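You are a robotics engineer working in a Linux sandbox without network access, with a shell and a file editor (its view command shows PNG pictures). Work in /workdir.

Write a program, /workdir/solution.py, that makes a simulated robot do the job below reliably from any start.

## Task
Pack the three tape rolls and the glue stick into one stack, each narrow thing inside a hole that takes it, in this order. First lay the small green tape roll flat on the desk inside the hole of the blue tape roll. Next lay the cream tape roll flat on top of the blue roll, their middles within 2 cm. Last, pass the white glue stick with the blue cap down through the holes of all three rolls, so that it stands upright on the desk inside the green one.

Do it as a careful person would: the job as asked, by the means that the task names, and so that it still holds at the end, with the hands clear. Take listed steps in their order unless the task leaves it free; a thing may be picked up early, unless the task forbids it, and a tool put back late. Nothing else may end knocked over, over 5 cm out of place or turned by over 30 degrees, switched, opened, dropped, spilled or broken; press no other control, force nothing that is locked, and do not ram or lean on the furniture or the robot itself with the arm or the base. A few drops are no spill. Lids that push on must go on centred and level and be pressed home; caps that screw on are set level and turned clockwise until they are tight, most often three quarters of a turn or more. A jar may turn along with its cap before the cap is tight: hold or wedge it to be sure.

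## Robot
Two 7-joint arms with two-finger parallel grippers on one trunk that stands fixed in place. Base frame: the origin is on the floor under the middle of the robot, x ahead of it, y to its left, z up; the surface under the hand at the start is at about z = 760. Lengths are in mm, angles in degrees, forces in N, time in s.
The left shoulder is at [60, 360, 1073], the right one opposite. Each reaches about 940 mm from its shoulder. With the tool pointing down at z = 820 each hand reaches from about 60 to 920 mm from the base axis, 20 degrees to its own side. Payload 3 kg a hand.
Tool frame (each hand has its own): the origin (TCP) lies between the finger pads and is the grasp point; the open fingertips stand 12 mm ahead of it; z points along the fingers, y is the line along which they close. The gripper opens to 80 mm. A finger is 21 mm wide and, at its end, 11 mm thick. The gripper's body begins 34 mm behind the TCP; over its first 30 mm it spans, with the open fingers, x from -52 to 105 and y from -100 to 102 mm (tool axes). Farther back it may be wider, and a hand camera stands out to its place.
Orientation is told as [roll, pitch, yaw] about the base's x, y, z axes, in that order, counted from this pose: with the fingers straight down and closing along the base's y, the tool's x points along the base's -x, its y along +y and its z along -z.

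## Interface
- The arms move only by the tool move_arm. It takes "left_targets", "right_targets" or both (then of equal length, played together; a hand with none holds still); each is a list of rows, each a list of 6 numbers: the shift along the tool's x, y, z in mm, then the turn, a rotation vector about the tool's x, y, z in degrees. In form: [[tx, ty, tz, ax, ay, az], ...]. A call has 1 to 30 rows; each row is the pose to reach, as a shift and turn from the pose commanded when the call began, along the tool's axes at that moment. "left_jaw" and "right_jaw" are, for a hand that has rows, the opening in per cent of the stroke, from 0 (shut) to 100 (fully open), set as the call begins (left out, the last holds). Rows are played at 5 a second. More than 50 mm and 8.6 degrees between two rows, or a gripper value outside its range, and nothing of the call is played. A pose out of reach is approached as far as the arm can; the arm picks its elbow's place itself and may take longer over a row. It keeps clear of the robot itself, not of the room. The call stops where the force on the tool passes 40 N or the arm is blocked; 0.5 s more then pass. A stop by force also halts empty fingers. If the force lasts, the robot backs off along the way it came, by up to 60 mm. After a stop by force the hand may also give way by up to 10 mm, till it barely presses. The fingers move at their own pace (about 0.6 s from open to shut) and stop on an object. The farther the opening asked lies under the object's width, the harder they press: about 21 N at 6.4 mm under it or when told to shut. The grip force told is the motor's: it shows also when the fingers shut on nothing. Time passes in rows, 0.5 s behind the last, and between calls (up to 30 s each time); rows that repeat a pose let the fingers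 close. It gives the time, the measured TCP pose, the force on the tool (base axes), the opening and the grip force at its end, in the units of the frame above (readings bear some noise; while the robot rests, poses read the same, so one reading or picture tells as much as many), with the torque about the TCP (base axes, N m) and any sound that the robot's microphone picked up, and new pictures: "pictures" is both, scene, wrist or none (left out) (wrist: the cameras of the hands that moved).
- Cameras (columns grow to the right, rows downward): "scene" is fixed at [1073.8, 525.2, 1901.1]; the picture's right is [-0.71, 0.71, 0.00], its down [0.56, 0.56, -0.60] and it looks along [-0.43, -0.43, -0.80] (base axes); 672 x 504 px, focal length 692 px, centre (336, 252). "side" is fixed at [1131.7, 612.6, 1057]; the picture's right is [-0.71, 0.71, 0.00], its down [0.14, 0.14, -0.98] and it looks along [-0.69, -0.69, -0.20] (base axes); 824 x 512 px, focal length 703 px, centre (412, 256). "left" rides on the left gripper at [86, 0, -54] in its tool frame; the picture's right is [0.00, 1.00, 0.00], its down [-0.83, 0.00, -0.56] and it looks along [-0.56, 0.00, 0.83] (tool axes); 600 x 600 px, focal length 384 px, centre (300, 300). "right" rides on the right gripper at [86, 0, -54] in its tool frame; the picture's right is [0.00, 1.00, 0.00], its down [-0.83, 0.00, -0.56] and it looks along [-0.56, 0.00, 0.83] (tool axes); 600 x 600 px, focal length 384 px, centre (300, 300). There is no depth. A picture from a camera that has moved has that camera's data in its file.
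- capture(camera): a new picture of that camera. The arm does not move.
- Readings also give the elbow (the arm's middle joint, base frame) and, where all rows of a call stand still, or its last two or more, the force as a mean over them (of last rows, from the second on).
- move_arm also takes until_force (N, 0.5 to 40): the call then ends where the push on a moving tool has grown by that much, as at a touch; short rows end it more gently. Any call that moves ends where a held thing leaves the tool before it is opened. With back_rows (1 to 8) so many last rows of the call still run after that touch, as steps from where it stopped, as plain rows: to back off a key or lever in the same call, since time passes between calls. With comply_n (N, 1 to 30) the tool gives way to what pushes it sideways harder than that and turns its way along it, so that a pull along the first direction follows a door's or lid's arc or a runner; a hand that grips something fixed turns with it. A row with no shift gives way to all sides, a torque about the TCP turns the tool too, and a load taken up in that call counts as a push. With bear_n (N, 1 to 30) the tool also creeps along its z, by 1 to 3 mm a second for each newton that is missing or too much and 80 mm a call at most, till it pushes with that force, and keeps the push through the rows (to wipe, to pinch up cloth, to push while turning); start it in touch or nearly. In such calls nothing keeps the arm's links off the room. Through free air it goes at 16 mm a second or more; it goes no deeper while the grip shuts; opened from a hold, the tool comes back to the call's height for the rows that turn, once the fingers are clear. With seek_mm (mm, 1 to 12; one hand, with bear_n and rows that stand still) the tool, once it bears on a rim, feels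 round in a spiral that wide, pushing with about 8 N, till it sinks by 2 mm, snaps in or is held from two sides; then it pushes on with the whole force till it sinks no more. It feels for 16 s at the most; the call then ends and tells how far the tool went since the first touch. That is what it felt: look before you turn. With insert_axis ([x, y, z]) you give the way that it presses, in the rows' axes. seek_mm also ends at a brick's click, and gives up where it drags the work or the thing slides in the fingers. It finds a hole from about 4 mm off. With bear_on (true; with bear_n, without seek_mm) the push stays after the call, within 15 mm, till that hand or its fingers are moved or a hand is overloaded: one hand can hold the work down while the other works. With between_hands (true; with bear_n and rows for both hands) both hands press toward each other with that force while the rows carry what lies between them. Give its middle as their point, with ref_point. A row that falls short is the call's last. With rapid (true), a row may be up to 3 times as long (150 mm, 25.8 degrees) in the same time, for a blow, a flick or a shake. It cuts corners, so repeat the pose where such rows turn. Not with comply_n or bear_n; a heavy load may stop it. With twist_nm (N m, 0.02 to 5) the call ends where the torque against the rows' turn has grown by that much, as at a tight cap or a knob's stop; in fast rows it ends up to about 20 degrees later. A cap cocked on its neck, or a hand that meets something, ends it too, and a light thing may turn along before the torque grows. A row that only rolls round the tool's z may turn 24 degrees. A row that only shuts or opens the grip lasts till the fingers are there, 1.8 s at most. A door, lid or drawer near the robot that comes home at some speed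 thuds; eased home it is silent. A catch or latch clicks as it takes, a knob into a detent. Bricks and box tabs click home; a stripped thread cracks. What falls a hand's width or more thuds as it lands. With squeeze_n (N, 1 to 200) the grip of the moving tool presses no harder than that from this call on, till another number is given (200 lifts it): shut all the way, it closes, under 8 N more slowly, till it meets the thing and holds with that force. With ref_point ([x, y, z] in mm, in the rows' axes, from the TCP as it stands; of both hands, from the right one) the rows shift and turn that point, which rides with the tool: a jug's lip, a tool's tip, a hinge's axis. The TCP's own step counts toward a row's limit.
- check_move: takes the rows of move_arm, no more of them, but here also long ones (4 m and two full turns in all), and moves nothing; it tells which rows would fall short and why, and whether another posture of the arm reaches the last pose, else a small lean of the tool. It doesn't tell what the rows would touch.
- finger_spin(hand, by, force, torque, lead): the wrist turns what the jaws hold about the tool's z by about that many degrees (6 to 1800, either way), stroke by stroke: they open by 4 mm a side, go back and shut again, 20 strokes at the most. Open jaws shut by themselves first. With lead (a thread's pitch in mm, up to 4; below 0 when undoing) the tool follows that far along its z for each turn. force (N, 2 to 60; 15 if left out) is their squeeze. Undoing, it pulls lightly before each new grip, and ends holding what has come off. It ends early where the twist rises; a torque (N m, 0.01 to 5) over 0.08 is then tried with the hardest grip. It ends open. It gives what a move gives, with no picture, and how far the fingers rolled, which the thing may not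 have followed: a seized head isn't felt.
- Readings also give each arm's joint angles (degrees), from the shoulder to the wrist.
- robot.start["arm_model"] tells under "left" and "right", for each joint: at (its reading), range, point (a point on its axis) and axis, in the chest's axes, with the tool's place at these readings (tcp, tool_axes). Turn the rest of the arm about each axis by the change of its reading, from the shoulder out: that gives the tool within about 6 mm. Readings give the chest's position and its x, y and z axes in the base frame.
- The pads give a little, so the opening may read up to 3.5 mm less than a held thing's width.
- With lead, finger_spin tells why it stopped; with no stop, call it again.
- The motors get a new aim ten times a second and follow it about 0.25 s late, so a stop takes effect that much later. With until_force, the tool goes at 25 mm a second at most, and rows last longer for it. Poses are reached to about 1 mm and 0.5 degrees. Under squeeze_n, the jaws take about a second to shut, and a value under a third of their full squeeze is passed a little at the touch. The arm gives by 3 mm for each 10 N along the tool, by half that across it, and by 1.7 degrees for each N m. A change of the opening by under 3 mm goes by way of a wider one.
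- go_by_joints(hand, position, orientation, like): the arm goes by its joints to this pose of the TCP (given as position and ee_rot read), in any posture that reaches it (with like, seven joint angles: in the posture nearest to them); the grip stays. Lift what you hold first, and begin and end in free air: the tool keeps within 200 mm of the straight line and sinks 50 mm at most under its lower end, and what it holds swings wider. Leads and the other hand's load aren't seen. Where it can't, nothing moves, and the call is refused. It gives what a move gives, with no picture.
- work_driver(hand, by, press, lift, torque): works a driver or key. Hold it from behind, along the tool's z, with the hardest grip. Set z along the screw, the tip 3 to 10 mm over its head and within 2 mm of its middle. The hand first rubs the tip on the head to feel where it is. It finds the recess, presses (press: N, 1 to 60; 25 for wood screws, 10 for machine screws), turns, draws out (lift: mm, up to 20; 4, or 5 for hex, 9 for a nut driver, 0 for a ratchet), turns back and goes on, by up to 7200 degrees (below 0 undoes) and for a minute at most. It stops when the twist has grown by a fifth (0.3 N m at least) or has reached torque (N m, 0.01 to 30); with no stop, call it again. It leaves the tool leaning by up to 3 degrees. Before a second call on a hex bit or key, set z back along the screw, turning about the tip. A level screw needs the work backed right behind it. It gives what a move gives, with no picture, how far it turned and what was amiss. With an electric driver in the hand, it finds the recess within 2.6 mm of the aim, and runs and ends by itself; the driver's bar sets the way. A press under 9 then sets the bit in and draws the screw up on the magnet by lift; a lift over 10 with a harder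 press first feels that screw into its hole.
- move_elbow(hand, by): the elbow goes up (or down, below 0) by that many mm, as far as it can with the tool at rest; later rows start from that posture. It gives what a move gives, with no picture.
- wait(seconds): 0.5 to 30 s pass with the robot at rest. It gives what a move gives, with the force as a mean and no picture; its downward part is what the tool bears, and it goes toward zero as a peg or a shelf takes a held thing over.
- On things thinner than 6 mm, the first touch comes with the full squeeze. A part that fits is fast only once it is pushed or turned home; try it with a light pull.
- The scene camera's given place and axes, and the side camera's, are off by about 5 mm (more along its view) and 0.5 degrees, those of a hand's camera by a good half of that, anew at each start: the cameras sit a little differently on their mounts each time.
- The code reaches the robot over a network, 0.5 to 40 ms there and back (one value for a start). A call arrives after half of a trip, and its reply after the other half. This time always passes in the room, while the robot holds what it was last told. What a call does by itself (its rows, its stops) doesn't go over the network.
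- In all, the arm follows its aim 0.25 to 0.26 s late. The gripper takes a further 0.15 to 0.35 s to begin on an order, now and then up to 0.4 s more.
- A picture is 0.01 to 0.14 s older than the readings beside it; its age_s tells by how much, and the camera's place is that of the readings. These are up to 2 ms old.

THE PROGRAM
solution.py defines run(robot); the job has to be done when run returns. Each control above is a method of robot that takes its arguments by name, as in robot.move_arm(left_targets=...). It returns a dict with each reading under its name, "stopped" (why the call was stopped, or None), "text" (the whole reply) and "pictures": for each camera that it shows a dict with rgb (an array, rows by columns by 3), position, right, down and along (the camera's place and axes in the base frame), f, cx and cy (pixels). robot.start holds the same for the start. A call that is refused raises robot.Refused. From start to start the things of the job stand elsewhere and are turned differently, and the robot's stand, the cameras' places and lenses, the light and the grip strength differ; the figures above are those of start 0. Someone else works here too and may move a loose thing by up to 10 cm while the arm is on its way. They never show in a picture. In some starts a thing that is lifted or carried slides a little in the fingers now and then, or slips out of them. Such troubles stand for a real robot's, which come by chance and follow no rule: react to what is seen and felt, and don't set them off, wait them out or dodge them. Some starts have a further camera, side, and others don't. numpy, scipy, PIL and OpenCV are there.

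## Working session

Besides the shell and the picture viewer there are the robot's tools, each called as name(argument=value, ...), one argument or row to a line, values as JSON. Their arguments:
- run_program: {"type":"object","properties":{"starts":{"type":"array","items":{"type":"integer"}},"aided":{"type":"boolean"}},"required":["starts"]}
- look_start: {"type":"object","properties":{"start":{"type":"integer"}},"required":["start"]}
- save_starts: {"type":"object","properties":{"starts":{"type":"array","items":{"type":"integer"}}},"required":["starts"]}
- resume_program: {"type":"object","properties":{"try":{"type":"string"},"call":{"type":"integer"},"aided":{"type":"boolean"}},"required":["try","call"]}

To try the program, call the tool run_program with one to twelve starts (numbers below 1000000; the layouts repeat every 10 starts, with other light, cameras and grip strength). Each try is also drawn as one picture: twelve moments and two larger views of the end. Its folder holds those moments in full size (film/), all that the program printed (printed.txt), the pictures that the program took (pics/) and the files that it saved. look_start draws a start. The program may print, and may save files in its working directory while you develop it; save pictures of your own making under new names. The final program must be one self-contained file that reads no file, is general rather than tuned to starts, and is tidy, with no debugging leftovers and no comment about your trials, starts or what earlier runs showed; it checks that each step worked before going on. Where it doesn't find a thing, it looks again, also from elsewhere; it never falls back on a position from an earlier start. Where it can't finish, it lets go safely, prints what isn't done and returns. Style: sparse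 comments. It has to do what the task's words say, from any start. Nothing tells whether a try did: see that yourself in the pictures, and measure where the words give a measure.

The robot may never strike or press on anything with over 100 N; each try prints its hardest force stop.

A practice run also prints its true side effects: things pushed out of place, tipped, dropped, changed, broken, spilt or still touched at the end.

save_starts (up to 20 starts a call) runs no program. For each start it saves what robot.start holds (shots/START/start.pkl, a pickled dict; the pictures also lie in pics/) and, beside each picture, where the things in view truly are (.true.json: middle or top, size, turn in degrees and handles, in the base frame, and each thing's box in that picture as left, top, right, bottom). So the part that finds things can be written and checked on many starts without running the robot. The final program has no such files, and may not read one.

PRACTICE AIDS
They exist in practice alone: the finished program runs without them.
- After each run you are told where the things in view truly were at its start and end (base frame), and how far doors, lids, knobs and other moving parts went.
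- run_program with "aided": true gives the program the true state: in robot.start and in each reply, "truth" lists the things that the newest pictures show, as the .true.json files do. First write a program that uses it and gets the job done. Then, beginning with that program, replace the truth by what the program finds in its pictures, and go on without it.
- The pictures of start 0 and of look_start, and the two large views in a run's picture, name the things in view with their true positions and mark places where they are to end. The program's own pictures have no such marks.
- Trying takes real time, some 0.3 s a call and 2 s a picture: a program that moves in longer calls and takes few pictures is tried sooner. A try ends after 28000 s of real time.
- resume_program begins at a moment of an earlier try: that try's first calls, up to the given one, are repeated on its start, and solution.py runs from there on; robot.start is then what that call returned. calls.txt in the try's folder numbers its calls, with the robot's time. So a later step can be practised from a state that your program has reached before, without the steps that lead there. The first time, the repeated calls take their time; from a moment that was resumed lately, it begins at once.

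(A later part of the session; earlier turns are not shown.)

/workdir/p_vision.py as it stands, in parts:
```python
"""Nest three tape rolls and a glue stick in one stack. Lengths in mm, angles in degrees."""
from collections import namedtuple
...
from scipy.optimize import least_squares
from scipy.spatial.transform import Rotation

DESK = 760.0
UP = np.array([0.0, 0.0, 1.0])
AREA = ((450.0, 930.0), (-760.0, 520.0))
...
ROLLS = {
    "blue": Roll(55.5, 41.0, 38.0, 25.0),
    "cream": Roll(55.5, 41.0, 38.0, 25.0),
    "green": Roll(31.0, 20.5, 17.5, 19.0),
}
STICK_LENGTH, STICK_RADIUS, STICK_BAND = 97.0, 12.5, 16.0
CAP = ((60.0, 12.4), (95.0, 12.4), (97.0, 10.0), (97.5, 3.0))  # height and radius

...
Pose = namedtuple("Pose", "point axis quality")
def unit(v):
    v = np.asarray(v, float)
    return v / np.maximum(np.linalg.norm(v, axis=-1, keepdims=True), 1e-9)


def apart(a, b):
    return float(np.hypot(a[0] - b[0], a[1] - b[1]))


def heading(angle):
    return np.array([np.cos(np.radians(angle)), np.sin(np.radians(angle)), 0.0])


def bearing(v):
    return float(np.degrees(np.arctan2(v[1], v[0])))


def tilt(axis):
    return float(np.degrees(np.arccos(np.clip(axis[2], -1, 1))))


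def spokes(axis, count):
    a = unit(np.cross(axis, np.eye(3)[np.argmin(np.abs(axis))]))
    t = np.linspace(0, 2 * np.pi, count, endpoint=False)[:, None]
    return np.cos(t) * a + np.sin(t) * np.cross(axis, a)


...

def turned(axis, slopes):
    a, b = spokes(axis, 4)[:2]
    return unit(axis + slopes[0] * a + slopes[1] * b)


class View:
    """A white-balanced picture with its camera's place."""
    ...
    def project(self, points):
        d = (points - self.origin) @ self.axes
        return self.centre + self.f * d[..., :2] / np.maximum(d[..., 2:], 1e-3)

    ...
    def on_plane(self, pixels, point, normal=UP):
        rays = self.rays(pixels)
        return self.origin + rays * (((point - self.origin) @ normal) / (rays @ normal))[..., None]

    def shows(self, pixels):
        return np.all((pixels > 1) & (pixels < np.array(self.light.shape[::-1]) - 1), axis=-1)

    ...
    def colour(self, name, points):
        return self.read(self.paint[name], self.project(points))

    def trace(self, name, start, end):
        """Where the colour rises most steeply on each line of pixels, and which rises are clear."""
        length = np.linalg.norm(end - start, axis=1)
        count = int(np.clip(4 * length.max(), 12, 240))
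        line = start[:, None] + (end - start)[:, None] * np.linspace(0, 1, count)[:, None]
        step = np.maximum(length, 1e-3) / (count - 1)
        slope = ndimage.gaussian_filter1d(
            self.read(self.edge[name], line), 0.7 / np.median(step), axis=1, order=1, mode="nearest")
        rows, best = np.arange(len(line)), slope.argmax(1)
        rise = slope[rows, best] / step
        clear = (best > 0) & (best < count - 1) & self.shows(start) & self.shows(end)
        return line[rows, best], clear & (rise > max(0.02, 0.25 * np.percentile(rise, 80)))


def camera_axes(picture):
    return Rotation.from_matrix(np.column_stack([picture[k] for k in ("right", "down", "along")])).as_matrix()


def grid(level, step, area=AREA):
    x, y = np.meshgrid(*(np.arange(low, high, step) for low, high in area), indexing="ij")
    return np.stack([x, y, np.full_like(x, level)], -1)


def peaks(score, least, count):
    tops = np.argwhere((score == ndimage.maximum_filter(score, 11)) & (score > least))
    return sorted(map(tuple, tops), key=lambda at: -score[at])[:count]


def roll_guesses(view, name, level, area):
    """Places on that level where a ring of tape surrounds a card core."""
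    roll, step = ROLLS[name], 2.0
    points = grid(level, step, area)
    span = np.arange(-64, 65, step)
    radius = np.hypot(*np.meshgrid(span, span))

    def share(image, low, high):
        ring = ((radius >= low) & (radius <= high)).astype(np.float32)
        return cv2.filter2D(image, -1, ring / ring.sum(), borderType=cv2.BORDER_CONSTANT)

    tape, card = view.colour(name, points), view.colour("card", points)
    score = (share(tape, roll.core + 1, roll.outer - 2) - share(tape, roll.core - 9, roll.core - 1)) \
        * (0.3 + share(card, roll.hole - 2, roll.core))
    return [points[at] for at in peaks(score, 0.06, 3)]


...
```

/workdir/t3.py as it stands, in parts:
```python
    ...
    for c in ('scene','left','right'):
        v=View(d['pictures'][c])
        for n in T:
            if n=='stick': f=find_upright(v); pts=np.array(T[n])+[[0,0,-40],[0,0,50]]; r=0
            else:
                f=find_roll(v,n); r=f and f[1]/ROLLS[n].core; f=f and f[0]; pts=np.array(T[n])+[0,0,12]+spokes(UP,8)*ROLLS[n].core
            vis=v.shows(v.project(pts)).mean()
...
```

View /workdir/pics/a.png

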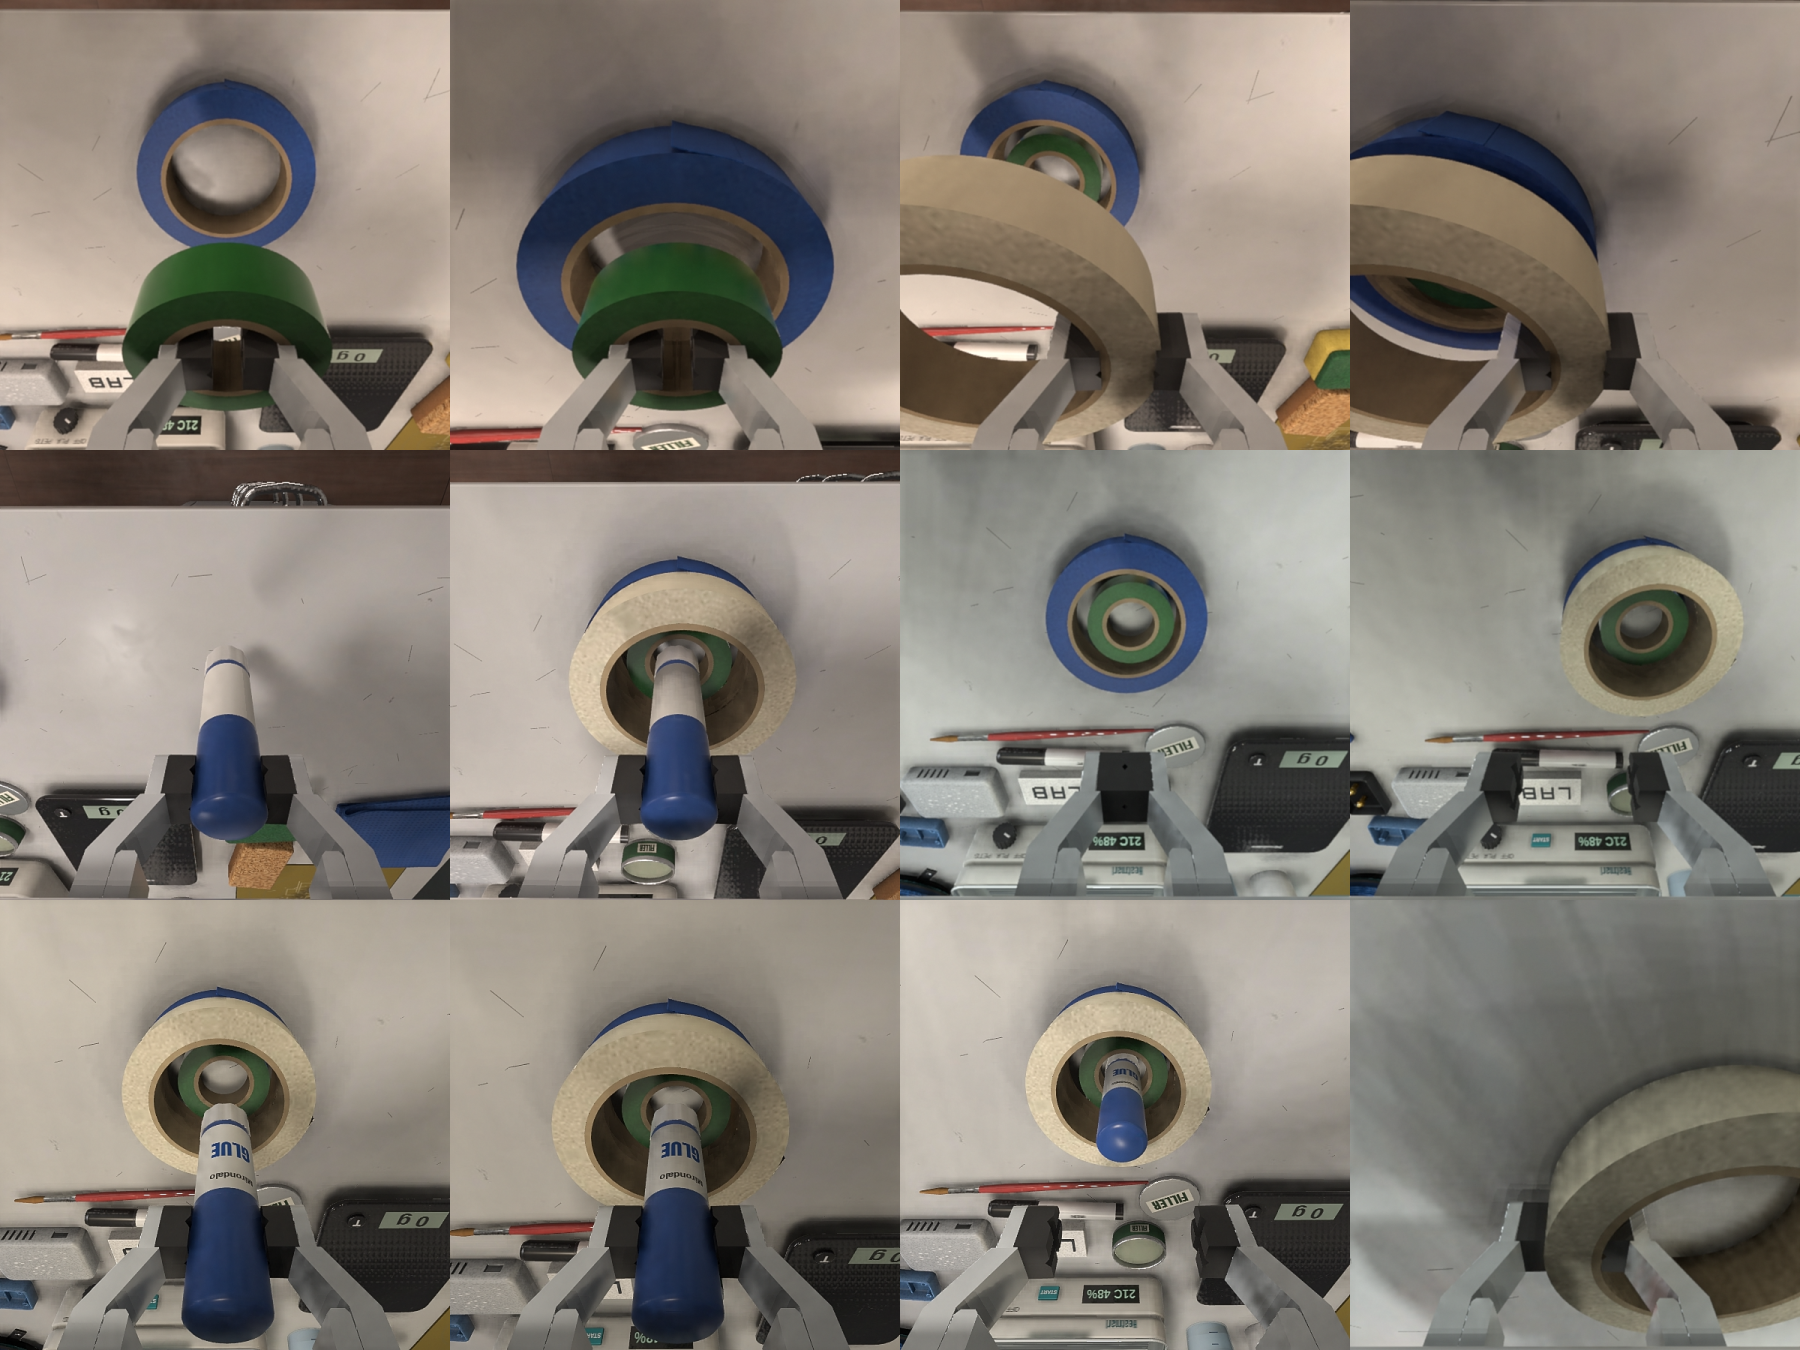

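```bash
cd /workdir; python3 - <<'E'
s=open('p_vision.py').read()
s=s[:s.index('def roll_guesses')]
s=s.replace('''STICK_LENGTH, STICK_RADIUS, STICK_BAND = 97.0, 12.5, 16.0
''','''STICK_LENGTH, STICK_RADIUS = 97.0, 12.4
STICK_BAND = (17.0, 21.0)  # heights of the blue band's edges
''')
s=s.replace("from scipy.spatial.transform","from scipy.spatial.distance import cdist\nfrom scipy.spatial.transform")
s=s.replace('''def turned(axis, slopes):
    a, b = spokes(axis, 4)[:2]
    return unit(axis + slopes[0] * a + slopes[1] * b)
''','''def spin(vector):
    return Rotation.from_rotvec(vector, degrees=True).as_matrix()


def lean_to(axis):
    """The rotation vector that takes the vertical to this axis."""
    return unit(np.cross(UP, axis)) * tilt(axis)


def at_height(point, z):
    return np.array([point[0], point[1], z])


def around(point, span):
    return tuple((c - span, c + span) for c in point[:2])


def differ(a, b, shift, turn):
    return np.linalg.norm(a.point - b.point) > shift or a.axis @ b.axis < np.cos(np.radians(turn))


def best(poses):
    return max(filter(None, poses), key=lambda pose: pose.quality, default=None)
''')
s=s.replace('''        rows, best = np.arange(len(line)), slope.argmax(1)
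        rise = slope[rows, best] / step
        clear = (best > 0) & (best < count - 1) & self.shows(start) & self.shows(end)
        return line[rows, best], clear''','''        rows, peak = np.arange(len(line)), slope.argmax(1)
        rise = slope[rows, peak] / step
        clear = (peak > 0) & (peak < count - 1) & self.shows(start) & self.shows(end)
        return line[rows, peak], clear''')
s=s.replace('''        return self.read(self.paint[name], self.project(points))
''','''        return self.read(self.paint[name], self.project(np.atleast_2d(points)))
''')
s=s.replace('''def grid(level, step, area=AREA):''','''def grid(level, step, area):''')
s+='''def ring_mean(image, step, low, high):
    span = np.arange(-np.ceil(high / step), np.ceil(high / step) + 1) * step
    radius = np.hypot(*np.meshgrid(span, span))
    ring = ((radius >= low) & (radius <= high)).astype(np.float32)
    return cv2.filter2D(image, -1, ring / ring.sum(), borderType=cv2.BORDER_CONSTANT)


def roll_guesses(view, name, level, area):
    """Places on that level where a ring of tape surrounds a card core."""
    roll, step = ROLLS[name], 2.0
    points = grid(level, step, area)
    tape, card = view.colour(name, points), view.colour("card", points)
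    score = ring_mean(tape, step, roll.core + 1, roll.outer - 2) - ring_mean(tape, step, roll.core - 9, roll.core - 1)
    score *= 0.3 + ring_mean(card, step, roll.hole - 2, roll.core)
    return [points[at] for at in peaks(score, 0.06, 3)]


def fit_roll(view, name, point, axis=UP, may_tilt=False, least=0.4):
    """Fit a circle to the seam between a roll's core and its tape."""
    roll, count = ROLLS[name], 96
    across = spokes(axis, 4)[:2]

    def unpack(x):
        return point + x[:3], unit(axis + x[3:] @ across / 50) if may_tilt else axis

    def misses(x, pixels):
        middle, normal = unpack(x)
        return np.linalg.norm(view.on_plane(pixels, middle, normal) - middle, axis=1) - roll.core

    x = np.zeros(5 if may_tilt else 3)
    grain = np.linalg.norm(point - view.origin) / view.f
    for reach in (9, 6, 3, 2):
        middle, normal = unpack(x)
        out, reach = spokes(normal, count), max(reach, 2.5 * grain)
        pixels, clear = view.trace(name, view.project(middle + out * (roll.core - reach)),
                                   view.project(middle + out * (roll.core + reach)))
        if clear.sum() < 0.75 * least * count:
            return None
        pixels = pixels[clear]
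        x = least_squares(lambda v: np.r_[misses(v, pixels), 0.01 * v], x,
                          loss="cauchy", f_scale=reach / 6, max_nfev=20).x
    middle, normal = unpack(x)
    quality = np.sum(np.abs(misses(x, pixels)) < 0.4 + 0.6 * grain) / count
    out = spokes(normal, count)
    tape = view.colour(name, middle + out * (roll.core + 5)).mean()
    card = max(view.colour("card", middle + out * (roll.core - inset)).mean() for inset in (1.5, 3, 5))
    if quality < least or tape < 0.85 * least or card < 0.12:
        return None
    return Pose(middle, normal, quality)


def onto_level(view, pose, level):
    return pose._replace(point=view.on_plane(view.project(pose.point), UP * level))


def find_roll(view, name, area=AREA, raw=False):
    """A roll's pose. Unless raw, one that lies flat is put on the level where it must rest."""
    levels = DESK + ROLLS[name].height + np.array([0, ROLLS["blue"].height])
    found = None
    for level in (levels[0], levels[1], levels.mean()):
        for guess in roll_guesses(view, name, level, area):
            flat = fit_roll(view, name, guess)
            if not flat or flat.quality < 0.85:
                tilted = fit_roll(view, name, flat.point if flat else guess, may_tilt=True, least=0.5)
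                if tilted and 5 < tilt(tilted.axis) < 50 and tilted.quality > (flat.quality + 0.15 if flat else 0):
                    flat = tilted
            slack = 0.06 * (view.origin[2] - DESK)
            if flat and levels[0] - slack < flat.point[2] < levels[1] + 30 + slack:
                found = best([found, flat])
            if found and found.quality > 0.75:
                break
        if found and found.quality > 0.6:
            break
    if found and not raw and tilt(found.axis) < 1:
        slack = max(4, 0.05 * (view.origin[2] - DESK) - 4)
        for level in levels:
            if abs(found.point[2] - level) < slack:
                return onto_level(view, found, level)
    return found


def outline_stayed(view, name, pose):
    """Whether the roll's foot, on the camera's side, is still where the pose says."""
    out = np.array([heading(bearing(view.origin - pose.point) + a) for a in range(-40, 41, 4)])
    foot, outer = pose.point - UP * ROLLS[name].height, ROLLS[name].outer
    _, clear = view.trace(name, view.project(foot + out * (outer + 6)), view.project(foot + out * (outer - 6)))
    beyond = view.colour(name, foot + out * (outer + 9)).mean()
    return clear.mean() > 0.5 and beyond < 0.2 and view.colour(name, foot + out * (outer - 6)).mean() > 0.3


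def facing(view, foot, axis):
    """Unit vectors across the stick: toward the camera, and sideways."""
    side = unit(np.cross(axis, view.origin - foot - 60 * axis))
    return np.cross(side, axis), side


def stick_marks(view, foot, axis):
    """Points on the cap's outline and the band's edges, with picture directions that lead out of the blue."""
    out = spokes(axis, 32)
    solid = np.concatenate([foot + h * axis + r * out for h, r in CAP])
    corners = solid[cv2.convexHull(view.project(solid).astype(np.float32), returnPoints=False)[:, 0]]
    steps = np.roll(corners, -1, 0) - corners
    sides = view.project(corners + steps) - view.project(corners)
    lengths = np.linalg.norm(sides, axis=1)
    along = (np.arange(72) + 0.5) / 72 * lengths.sum()
    k = np.searchsorted(np.cumsum(lengths), along)
    share = 1 - (np.cumsum(lengths)[k] - along) / lengths[k]
    points, normals = [corners[k] + steps[k] * share[:, None]], [unit(sides[k, ::-1] * [1, -1])]
    front, side = facing(view, foot, axis)
    turn = np.linspace(-1, 1, 9)[:, None]
    arc, tangent = np.cos(turn) * front + np.sin(turn) * side, np.cos(turn) * side - np.sin(turn) * front
    for height, way in zip(STICK_BAND, (-1, 1)):
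        edge = foot + height * axis + STICK_RADIUS * arc
        pixels = view.project(edge)
        normal = unit((view.project(edge + tangent) - pixels)[:, ::-1] * [1, -1])
        points.append(edge)
        normals.append(normal * np.sign(np.sum(normal * (view.project(edge + way * axis) - pixels), 1))[:, None])
    return np.concatenate(points), np.concatenate(normals)


def fit_stick(view, foot, axis, shifts=np.eye(3), turns=None):
    """Fit the stick's blue edges; it may move along the shifts and about the turns (any, if left out)."""
    turns = spokes(axis, 4)[:2] if turns is None else np.reshape(turns, (-1, 3))
    grain = np.linalg.norm(foot + 75 * axis - view.origin) / view.f

    def moved(x, points):
        pivot = foot + 75 * axis
        return pivot + (points - pivot) @ spin(x[len(shifts):] @ turns).T + x[:len(shifts)] @ shifts

    def misses(x):
        return np.sum((view.project(moved(x, points)) - pixels) * normals, axis=1)[clear] * grain

    for reach in (8, 6, 4, 2.5, 1.5):
        points, normals = stick_marks(view, foot, axis)
        rim, span = view.project(points), normals * max(reach / grain, 2.5)
        pixels, clear = view.trace("blue", rim + span, rim - span)
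        if clear.mean() < 0.3:
            return None
        fit = least_squares(lambda x: np.r_[misses(x), 0.03 * x], np.zeros(len(shifts) + len(turns)),
                            loss="cauchy", f_scale=reach / 6, max_nfev=15)
        foot, tip = moved(fit.x, np.array([foot, foot + axis]))
        axis = tip - foot
    quality = np.sum(np.abs(fit.fun[:clear.sum()]) < 0.4 + 0.6 * grain) / len(clear)
    if quality < 0.4 or stick_likeness(view, foot, axis) < 0.25:
        return None
    return Pose(foot, axis, quality)


def stick_likeness(view, foot, axis):
    """How well the side that faces the camera shows a blue cap on a white body."""
    front, side = facing(view, foot, axis)

    def mean(name, heights, offsets):
        return np.mean([view.colour(name, foot + h * axis + o) for h in heights for o in offsets], axis=0)

    face = [STICK_RADIUS * v for v in (front, 0.7 * (front + side), 0.7 * (front - side))]
    beside = mean("blue", (70, 85), [side * 19, side * -19])
    return mean("blue", (64, 76, 90), face) * (0.2 + mean("white", (26, 42, 54), face)) * (1 - 0.7 * beside)


def fit_standing(view, foot):
    return fit_stick(view, at_height(foot, DESK), UP, np.eye(3)[:2], ())


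def find_standing(view, area=AREA):
    feet = grid(DESK, 3.0, area)
    return best(fit_standing(view, feet[at]) for at in peaks(stick_likeness(view, feet, UP), 0.4, 3))


def fallen_guesses(view, area):
    """Likely poses of a stick that lies, leans or stands on something."""
    axes = np.array([UP] + [np.cos(t) * UP + np.sin(t) * heading(a) for t in np.radians([20, 40, 60, 75, 90, 105])
                            for a in range(0, 360, 12)])
    guesses = []
    for level in DESK + np.array([12.5, 35, 60, 80, 100, 125]):
        points = grid(level, 3.0, area)
        blue = view.colour("blue", points)
        for at in peaks(ring_mean(blue, 3.0, 0, 12) - ring_mean(blue, 3.0, 22, 32), 0.45, 4):
            near = (slice(max(at[0] - 6, 0), at[0] + 7), slice(max(at[1] - 6, 0), at[1] + 7))
            middle = np.average(points[near].reshape(-1, 3), 0, blue[near].ravel())
            feet = middle - 78 * axes
            score = stick_likeness(view, feet, axes) * (feet[:, 2] > DESK - 6)
            band = [view.colour("blue", feet + h * axes + STICK_RADIUS * facing(view, feet, axes)[0])
                    for h in range(13, 26, 2)]
            score *= 1 + 0.5 * np.max(band, axis=0)
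            guesses += [(score[k], feet[k], axes[k]) for k in np.argsort(-score)[:3] if score[k] > 0.5]
    return [guess[1:] for guess in sorted(guesses, key=lambda guess: -guess[0])[:14]]


def find_stick(view, area=AREA, last=None):
    """The stick's pose, tried first as standing on the desk."""
    standing = find_standing(view, area)
    if standing and standing.quality > 0.85:
        return standing
    found = best(fit_stick(view, pose.point, pose.axis) for pose in (standing, last) if pose)
    if not found or found.quality < 0.8:
        found = best([found] + [fit_stick(view, *guess) for guess in fallen_guesses(view, area)])
    if not found or standing and standing.quality > found.quality - 0.1:
        return standing
    cap = found.point + 75 * found.axis
    if tilt(found.axis) < 6 and abs(found.point[2] - DESK) < 7:
        return fit_standing(view, found.point) or found
    if abs(found.axis[2]) < 0.25 and cap[2] < DESK + STICK_RADIUS + 10:
        axis = heading(bearing(found.axis))
        cap = view.on_plane(view.project(cap), UP * (DESK + STICK_RADIUS))
        return fit_stick(view, cap - 75 * axis, axis, np.eye(3)[:2], UP) or found
    return found if found.quality > 0.65 else None


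def find(view, name, area=AREA, last=None):
    return find_stick(view, area, last) if name == "stick" else find_roll(view, name, area)


def bare_desk(view, area):
    """Points of the desk, and how far each is from anything that isn't bare desk."""
    step = 3.0
    points = grid(DESK, step, area)
    pixels = view.project(points)
    light = ndimage.median_filter(view.read(view.light, pixels), 3)
    rough = ndimage.gaussian_gradient_magnitude(np.log(light + 0.05), 1.0) > 0.07
    taken = rough | (ndimage.median_filter(view.read(view.paint["white"], pixels), 3) < 0.3) | ~view.shows(pixels)
    return points, ndimage.distance_transform_edt(np.pad(~taken, 1))[1:-1, 1:-1] * step
'''
open('p_vision.py','w').write(s)
E
cat > p_motion.py <<'E'


TOOL_DOWN = np.diag([-1.0, 1.0, -1.0])
ARM_LENGTH, WRIST_BACK, WRIST_OFFSET = 719.0, 207.0, 88.0

# The tool points down, is turned by yaw about the vertical, then leans by a level rotation vector.
Stance = namedtuple("Stance", "point yaw lean")


class Trouble(Exception):
    """A step didn't work; look again and go on."""


def frame(stance):
    return spin(stance.lean) @ spin(UP * stance.yaw) @ TOOL_DOWN


def stance_of(point, axes, near):
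    lean = lean_to(-axes[:, 2])
    yaw = bearing(-(spin(-lean) @ axes)[:, 0])
    return Stance(np.array(point, float), near + (yaw - near + 180) % 360 - 180, lean)


def upright(point, yaw):
    return Stance(np.array(point, float), yaw, np.zeros(3))


def shifted(stance, by):
    return stance._replace(point=stance.point + by)


def lifted_to(stance, z):
    return stance._replace(point=at_height(stance.point, z))


def separation(a, b):
    return np.linalg.norm(a.point - b.point), np.hypot(a.yaw - b.yaw, np.linalg.norm(a.lean - b.lean))


def between(a, b, step, turn=7.5):
    """Even steps from a (left out) to b."""
    distance, angle = separation(a, b)
    count = int(max(1, np.ceil(distance / step), np.ceil(angle / turn)))
    return [Stance(*(p + (q - p) * k / count for p, q in zip(a, b))) for k in range(1, count + 1)]


def to_tool(stance, pose):
    axes = frame(stance)
    return pose._replace(point=(pose.point - stance.point) @ axes, axis=pose.axis @ axes)


def to_base(stance, pose):
    axes = frame(stance)
    return pose._replace(point=stance.point + axes @ pose.point, axis=axes @ pose.axis)


class Hand:
    """One arm with its gripper and camera."""

    def __init__(self, robot, side):
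        self.robot, self.side = robot, side
        self.sign = 1 if side == "left" else -1
        start = robot.start
        self.shoulder = np.add(start["chest position"], start["arm_model"][side]["point"][0])
        self.aim = None
        self.read(start)
        picture, axes = start["pictures"][side], frame(self.now)
        self.mount = (picture["position"] - self.now.point) @ axes, axes.T @ camera_axes(picture)
        self.calibrated = False
        self.load = self.hold = None

    def read(self, reply):
        axes = Rotation.from_euler("xyz", reply[self.side + "_ee_rot"], degrees=True).as_matrix() @ TOOL_DOWN
        self.now = stance_of(reply[self.side + "_position"], axes, self.aim.yaw if self.aim else 0)
        self.gap = reply[self.side + "_finger_gap"]
        self.aim = self.aim or self.now

    def spare_reach(self, stance):
        along = frame(stance)[:, 2]
        wrist = stance.point - WRIST_BACK * along - self.shoulder
        across = np.linalg.norm(np.cross(wrist, along)) - WRIST_OFFSET
        return ARM_LENGTH - np.hypot(wrist @ along, across)

    def yaw_range(self, point):
        middle = bearing(point - self.shoulder) - 45 * self.sign
        return middle - 145, middle + 145

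    def yaws(self, point, base=0.0):
        low, high = self.yaw_range(point)
        return [yaw for yaw in base % 15 + np.arange(-360, 360, 15) if low < yaw < high]

    def within_reach(self, point, limit=760.0):
        out = at_height(point - self.shoulder, 0)
        return point - unit(out) * max(0, np.linalg.norm(out) - limit)

    def rows(self, path):
        axes = frame(self.aim)
        return [np.r_[(s.point - self.aim.point) @ axes,
                      Rotation.from_matrix(axes.T @ frame(s)).as_rotvec(degrees=True)].tolist() for s in path]

    def can_follow(self, stances):
        path = [s for a, b in zip([self.aim] + stances, stances) for s in between(a, b, 1000, 60)]
        try:
            return "fall short" not in self.robot.check_move(**{self.side + "_targets": self.rows(path)})["text"]
        except self.robot.Refused:
            return False

    def play(self, path, jaw=None, **options):
        """Play a path of short steps; gives why it was stopped, if it was."""
        if jaw is not None:
            options[self.side + "_jaw"] = 100 * jaw / 80
        while path:
            count = sum(separation(self.aim, s)[1] < 165 for s in path[:30])
            part, path = path[:count], path[count:]
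            reply = self.robot.move_arm(**{self.side + "_targets": self.rows(part)}, **options)
            options.pop(self.side + "_jaw", None)
            passed = [self.aim] + part
            self.aim = part[-1]
            self.read(reply)
            if reply["stopped"]:
                fine = [s for a, b in zip(passed, part) for s in between(a, b, 0.5, 0.5)]
                self.aim = min(fine, key=lambda s: np.hypot(*separation(s, self.now)))
            distance, angle = separation(self.aim, self.now)
            if distance > 9 or angle > 4:
                self.aim = self.now
                return reply["stopped"] or "fell short"
            if reply["stopped"]:
                return reply["stopped"]
        return None

    def follow(self, stances, jaw=None):
        step, turn = (25, 5) if self.load else (45, 7.5)
        path = [s for a, b in zip([self.aim] + stances, stances) for s in between(a, b, step, turn)]
        stopped = self.play(path, jaw)
        if stopped:
            raise Trouble(f"the {self.side} arm: {stopped}")

    def feel(self, stance, step=4.0):
        """Go slowly toward the stance till a touch; gives the way that is left."""
        stopped = self.play(between(self.aim, stance, step), until_force=4)
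        if stopped and "left the tool" in stopped:
            raise Trouble(f"the {self.load} left the fingers")
        return float(np.linalg.norm(stance.point - self.aim.point)) if stopped else 0.0

    def settle(self, stance):
        """Correct the aim till the tool is really at the stance."""
        for _ in range(4):
            distance, angle = separation(stance, self.now)
            if distance < 0.8 and angle < 0.6:
                return
            self.follow([Stance(*(aim + want - now for aim, want, now in zip(self.aim, stance, self.now)))])

    def set_gap(self, gap):
        self.play([self.aim] * 3, gap)

    def shoot(self):
        reply = self.robot.move_arm(**{self.side + "_targets": [[0.0] * 6]}, pictures="wrist")
        self.read(reply)
        return reply["pictures"][self.side]

    def view_of(self, picture, stance):
        axes = frame(stance)
        return View(picture, stance.point + axes @ self.mount[0], axes @ self.mount[1])

    def look(self):
        return self.view_of(self.shoot(), self.now)

    def calibrate(self, sightings, level):
        """Fit the camera's mount to sightings (stance, point) of one roll that lies still on a known level."""
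        place, turn = self.mount
        stances = [(s.point, frame(s)) for s, _ in sightings]
        seen = [((point - at) @ axes - place) @ turn for (at, axes), (_, point) in zip(stances, sightings)]

        def misses(x):
            points = [at + axes @ (place + x[:3] + spin(x[3:6]) @ turn @ q) for (at, axes), q in zip(stances, seen)]
            out = []
            for point, (at, axes) in zip(points, stances):
                sight = unit(point - at - axes @ place)
                miss = point - at_height(x[6:], level)
                out += [miss @ sight / 1.2, *(miss - miss @ sight * sight) / 0.3]
            return np.r_[out, x[:3] / 3, x[3:6] / 0.35]

        fit = least_squares(misses, np.r_[np.zeros(6), sightings[0][1][:2]])
        if np.abs(fit.fun).max() < 4.5:
            self.mount = place + fit.x[:3], spin(fit.x[3:6]) @ turn
            self.calibrated = True


def slab(xs, ys, z):
    x, y = np.meshgrid(*(np.linspace(low, high, int((high - low) / 14) + 2) for low, high in (xs, ys)))
    return np.column_stack([x.ravel(), y.ravel(), np.full(x.size, z)])


BODY = np.concatenate([slab((-35, 35), (-102, 102), -34), slab((35, 108), (-35, 35), -34),
                       slab((-52, -35), (-30, 30), -34)])


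def finger_points(gap):
    return np.array([[x, side * (gap / 2 + y), z] for x in (-10.5, 0, 10.5) for side in (-1, 1)
                     for y, z in ((0, 12), (11, 12), (0, -9), (11, -9), (24, -28))])


def columns(name, pose):
    """A thing as upright columns: x, y, bottom, top and radius."""
    if name == "stick":
        line = pose.point + np.linspace(0, STICK_LENGTH, 9)[:, None] * pose.axis
        sag = STICK_RADIUS * np.hypot(*pose.axis[:2])
        return np.column_stack([line[:, :2], line[:, 2] - sag, line[:, 2] + sag, np.full(9, STICK_RADIUS)])
    roll = ROLLS[name]
    ring = pose.point + spokes(pose.axis, 32) * (roll.outer + roll.hole) / 2
    return np.column_stack([ring[:, :2], ring[:, 2] - roll.height, ring[:, 2], np.full(32, (roll.outer - roll.hole) / 2)])


def clearance(stance, points, things):
    """The least room between these points of the hand and the things or the desk."""
    points = stance.point + points @ frame(stance).T
    beside = cdist(points[:, :2], things[:, :2]) - things[:, 4]
    return np.maximum(beside, points[:, 2:] - things[:, 3]).min(initial=points[:, 2].min() - DESK)
E
cat > p_job.py <<'E'


ORDER = ("green", "cream", "stick")
SEAT = {"green": "blue", "cream": "blue", "stick": "green"}
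LABEL = {"blue": "blue roll", "green": "green roll", "cream": "cream roll", "stick": "glue stick"}
WISH = {
    "green": "the green roll doesn't lie on the desk inside the blue one",
    "cream": "the cream roll doesn't lie on the blue one",
    "stick": "the glue stick doesn't stand on the desk inside the green roll",
}
# Finger gaps. The green roll is held by spreading the fingers in its hole, as none fits beside it in the blue one.
LOOSE = {"green": 0.0, "cream": 40.0, "stick": 52.0}
TIGHT = {"green": 10.4, "cream": 0.0, "stick": 0.0}
CLUTTER = DESK + 35

# yaw and pitch turn the hand about the thing's axis and about the closing line; side picks a roll's wall.
Grip = namedtuple("Grip", "yaw pitch side")


class Stuck(Exception):
    """There is no way on."""


def grip_stance(name, pose, grip):
    axes = spin(lean_to(pose.axis)) @ spin(UP * grip.yaw) @ spin([0, grip.pitch, 0]) @ TOOL_DOWN
    if name == "stick":
        point = pose.point + 75 * pose.axis
    elif name == "green":
        point = pose.point - 2 * pose.axis
    else:
        point = pose.point - 8 * pose.axis + grip.side * axes[:, 1] * (ROLLS[name].outer + ROLLS[name].hole) / 2
    low = (point + finger_points(LOOSE[name]) @ axes.T)[:, 2].min()
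    return stance_of(point + UP * np.clip(DESK + 3 - low, 0, 8), axes, grip.yaw)


def place_stance(hold, point, yaw):
    """The stance that has the held thing upright at that point."""
    stance = upright(point, yaw)
    stance = stance._replace(lean=-lean_to(frame(stance) @ hold.axis))
    return shifted(stance, -frame(stance) @ hold.point)


def resting(name, spot, level=DESK):
    return at_height(spot, level + (0 if name == "stick" else ROLLS[name].height))


class Job:
    def __init__(self, robot):
        self.robot = robot
        self.hands = [Hand(robot, side) for side in ("left", "right")]
        self.known = {}
        self.doubtful = set()
        self.failed = {name: [] for name in ORDER}
        self.tries = dict.fromkeys(ORDER, 0)

    def obstacles(self, skip=None):
        return np.concatenate([np.zeros((0, 5))] + [columns(n, p) for n, p in self.known.items() if n != skip])

    def safe_height(self):
        return self.obstacles()[:, 3].max(initial=DESK + STICK_LENGTH) + 40

    def seat(self, name):
        return resting(name, self.known[SEAT[name]].point, DESK + (ROLLS["blue"].height if name == "cream" else 0))

    def in_place(self, name, slack=0.0):
        if name not in self.known or SEAT[name] not in self.known:
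            return False
        pose, seat = self.known[name], self.seat(name)
        limit = {"green": 11, "cream": 8 + slack, "stick": 9}[name]
        return apart(pose.point, seat) < limit and abs(pose.point[2] - seat[2]) < 5 and tilt(pose.axis) < 5

    def pending(self):
        return [name for name in ORDER if not self.in_place(name, 8 if self.tries[name] > 1 else 0)]

    # Moving

    def route(self, hand, goal):
        """Stances that lead to the goal over everything on the way; a load is carried no higher than that needs."""
        line = [hand.aim] + between(hand.aim, goal, 24, 14)
        things, heights = self.obstacles(hand.load), []
        for stance in line:
            points = np.concatenate([BODY, finger_points(hand.gap)]) @ frame(stance).T
            parts = np.column_stack([points, np.zeros(len(points))])
            floor = self.safe_height() - 12
            if hand.load:
                load = columns(hand.load, to_base(stance._replace(point=np.zeros(3)), hand.hold))
                parts, floor = np.concatenate([parts, load[:, [0, 1, 2, 4]]]), CLUTTER + 10
            near = cdist(parts[:, :2] + stance.point[:2], things[:, :2]) < parts[:, 3:] + things[:, 4] + 30
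            over = (things[:, 3] + 28 - parts[:, 2:3])[near]
            heights.append(over.max(initial=floor - parts[:, 2].min()))
        steps = np.arange(len(line))
        heights = (np.array(heights) - 20 * np.abs(steps[:, None] - steps)).max(1)
        return [lifted_to(s, max(z, s.point[2])) for s, z in zip(line, heights)]

    def travel(self, hand, goal, jaw=None):
        self.make_way(hand)
        route = self.route(hand, goal)
        if not hand.load:
            top = max(s.point[2] for s in route[:len(route) // 2 + 1])
            if route[0].point[2] > hand.aim.point[2] + 5:
                hand.follow([lifted_to(hand.aim, route[0].point[2])])
            if all(s.point[2] <= t.point[2] + 5 for s, t in zip(route[1:], between(hand.aim, route[-1], 24, 14))):
                route = route[-1:]
        hand.follow(route, jaw)

    def make_way(self, hand):
        for other in self.hands:
            if other is not hand:
                self.park(other)

    def park(self, hand):
        home = upright([440, 470 * hand.sign, 990], 0)
        if apart(hand.aim.point, home.point) > 30:
            rise = [lifted_to(hand.aim, max(hand.aim.point[2], self.safe_height() + 30))]
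            hand.follow(rise + [home])

    # Looking

    def sight(self, view, name, span=170):
        """Look for a thing near where it was last seen, and note where it is."""
        last = self.known.get(name)
        pose = find(view, name, around(last.point, span) if last else AREA, last)
        if pose:
            self.known[name] = pose
            self.doubtful.discard(name)
        return pose

    def glance(self, view, skip):
        """Note the other things that have clearly moved."""
        for name, last in list(self.known.items()):
            if name not in skip:
                area = around(last.point, 170)
                pose = find_standing(view, area) if name == "stick" else find_roll(view, name, area)
                if pose and pose.quality > 0.75 and differ(pose, last, 12, 15):
                    self.known[name] = pose

    def survey(self):
        for hand in self.hands:
            hand.follow([upright([570, 190 if hand.sign > 0 else -360, 1030], 0)], 80)
        views = [hand.look() for hand in self.hands]
        for name in LABEL:
            pose = best(find_standing(v) if name == "stick" else find_roll(v, name) for v in views)
            if pose:
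                self.known[name] = pose
        self.doubtful = set(LABEL) - set(self.known)

    def nearest_hand(self, point, prefer=None):
        return min(self.hands, key=lambda h: apart(h.shoulder, point) - (130 if h is prefer else 0))

    def look_at(self, hand, point, turn=0.0, height=960.0):
        yaw = np.clip(bearing(point - hand.shoulder), -30, 30) + turn
        self.travel(hand, upright(hand.within_reach(at_height(point - 20 * heading(yaw), height)), yaw))
        return hand.look()

    def search(self, name, prefer=None):
        """Look near the last place, then where the scene camera suggests, then over the whole desk."""
        def places():
            if name in self.known:
                yield from ((self.known[name].point, turn, z) for turn, z in ((0, 960), (60, 990), (-60, 990)))
            hint = find(View(self.robot.capture(camera="scene")["pictures"]["scene"]), name)
            if hint:
                yield from ((hint.point, turn, 980) for turn in (0, 60))
            for turn in (0, 50):
                yield from ((np.array([650.0, y, DESK]), turn, 1030) for y in (280, 60, -200, -480))

        for point, turn, height in places():
            prefer = self.nearest_hand(point, prefer)
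            view = self.look_at(prefer, point, turn, height)
            pose = find(view, name, around(point, 250), self.known.get(name))
            if pose and pose.quality > 0.5:
                self.known[name] = pose
                self.doubtful.discard(name)
                self.glance(view, [name])
                return
        raise Stuck(f"the {LABEL[name]} wasn't found")

    def calibrate(self, hand):
        """Find how the hand's camera sits from views of one roll at several yaws."""
        flat = [n for n in ROLLS if tilt(self.known[n].axis) < 1 and (n == "cream" or not self.in_place("cream"))]
        if not flat:
            raise Stuck("no roll lies flat")
        name = min(flat, key=lambda n: max(apart(hand.shoulder, self.known[n].point), 740) + 70 * (n == "cream"))
        level = DESK + ROLLS[name].height
        level += ROLLS["blue"].height if self.known[name].point[2] > level + 15 else 0
        sightings = []
        for turn, rise in ((0, 70), (55, 10), (-55, 10), (0, 0), (25, 30), (-25, 30)):
            point = self.known[name].point
            view = self.look_at(hand, point, turn, self.safe_height() + rise)
            pose = find_roll(view, name, around(point, 170), raw=True)
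            if pose and pose.quality > 0.6 and tilt(pose.axis) < 1:
                if apart(onto_level(view, pose, level).point, point) > 20:
                    sightings = []
                sightings.append((hand.now, pose.point))
                self.known[name] = onto_level(view, pose, level)
            if len(sightings) >= 4:
                hand.calibrate(sightings, level)
                break
        if not hand.calibrated:
            self.doubtful.add(name)
            raise Trouble(f"the views of the {LABEL[name]} don't agree")

    def check_hold(self, hand, view):
        """Make sure that the load is still held, and measure how it sits in the fingers."""
        name, last = hand.load, to_base(hand.now, hand.hold)
        if name != "green" and hand.gap < 8:
            raise Trouble(f"the {LABEL[name]} isn't in the fingers")
        pose = None
        for slide in (0, 7, 14, 21):
            point = last.point - UP * slide
            pose = best([pose, fit_stick(view, point, last.axis) if name == "stick"
                         else fit_roll(view, name, point, last.axis, may_tilt=name == "cream", least=0.3)])
            if pose and pose.quality > (0.8 if name == "stick" else 0.45):
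                break
        if pose and not differ(pose, last, 30, 25):
            hand.hold = to_tool(hand.now, pose)
        elif name == "green" and hand.gap > TIGHT[name] - 0.6:
            raise Trouble("the green roll isn't on the fingers")
        self.known[name] = to_base(hand.now, hand.hold)

    # Planning

    def cost(self, hand, name, stance):
        """How awkward a stance is; infinite where it is out of reach or too near something."""
        things = self.obstacles(name)
        low, high = hand.yaw_range(stance.point)
        lean, reach = np.linalg.norm(stance.lean), hand.spare_reach(stance)
        if reach < 2 or lean > 58 or not low < stance.yaw < high:
            return np.inf
        body, fingers = clearance(stance, BODY, things), clearance(stance, finger_points(LOOSE[name]), things)
        if body < 7 or fingers < 2:
            return np.inf
        ahead = (stance.point + BODY @ frame(stance).T)[:, 0].max()
        return (3 * max(0, 30 - body) + 5 * max(0, 5 - fingers) + max(0, 25 - reach) + 2 * lean
                + 0.15 * abs(stance.yaw) + 0.3 * max(0, ahead - 780))

    def grips(self, hand, name):
        pose, options = self.known[name], []
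        pitches = (0, -4, -8) if name != "stick" else (0, -15, -30) if tilt(pose.axis) < 8 else range(-56, 57, 4)
        base = bearing(pose.axis) if tilt(pose.axis) > 8 else 0
        for yaw in hand.yaws(pose.point, base):
            if name == "stick" and tilt(pose.axis) > 50 and abs(np.sin(np.radians(yaw - base))) > 0.1:
                continue
            for grip in (Grip(yaw, pitch, side) for pitch in pitches for side in ((1, -1) if name == "cream" else (0,))):
                stance = grip_stance(name, pose, grip)
                cost = self.cost(hand, name, stance) + 2 * abs(grip.pitch) + 0.05 * abs(stance.point[1]) * abs(grip.side)
                cost += sum(40 for g in self.failed[name] if abs(g.yaw - yaw) < 40 and g.side == grip.side)
                if cost < np.inf:
                    options.append((cost, grip))
        return sorted(options)

    def places(self, hand, name, hold, point, near):
        options = []
        for yaw in hand.yaws(point, near):
            stance = place_stance(hold, point, yaw)
            options.append((self.cost(hand, name, stance) + 0.2 * abs(yaw - near), stance))
        return sorted((o for o in options if o[0] < np.inf), key=lambda o: o[0])

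    def plan(self, name, point, plain=False):
        """The hand and grip that best bring the thing to the point; plain asks for a grip along its axis."""
        pose, plans = self.known[name], []
        for hand in self.hands:
            for cost, grip in [g for g in self.grips(hand, name) if not (plain and g[1].pitch)][:10]:
                stance = grip_stance(name, pose, grip)
                for more, place in self.places(hand, name, to_tool(stance, pose), point, stance.yaw)[:1]:
                    effort = 0.02 * apart(hand.aim.point, stance.point) + 10 * (not hand.calibrated)
                    plans.append((cost + more + effort, hand, grip, stance, place))
        for _, hand, grip, stance, place in sorted(plans, key=lambda plan: plan[0])[:10]:
            self.make_way(hand)
            over = [lifted_to(s, self.safe_height()) for s in (stance, place)]
            if hand.can_follow([over[0], stance, *over, place]):
                return hand, grip
        return None

    def free_spot(self, hand, name):
        """A bare place on the desk, clear of the other things, that both arms reach."""
        middle = np.array([640.0, 0.0, DESK])
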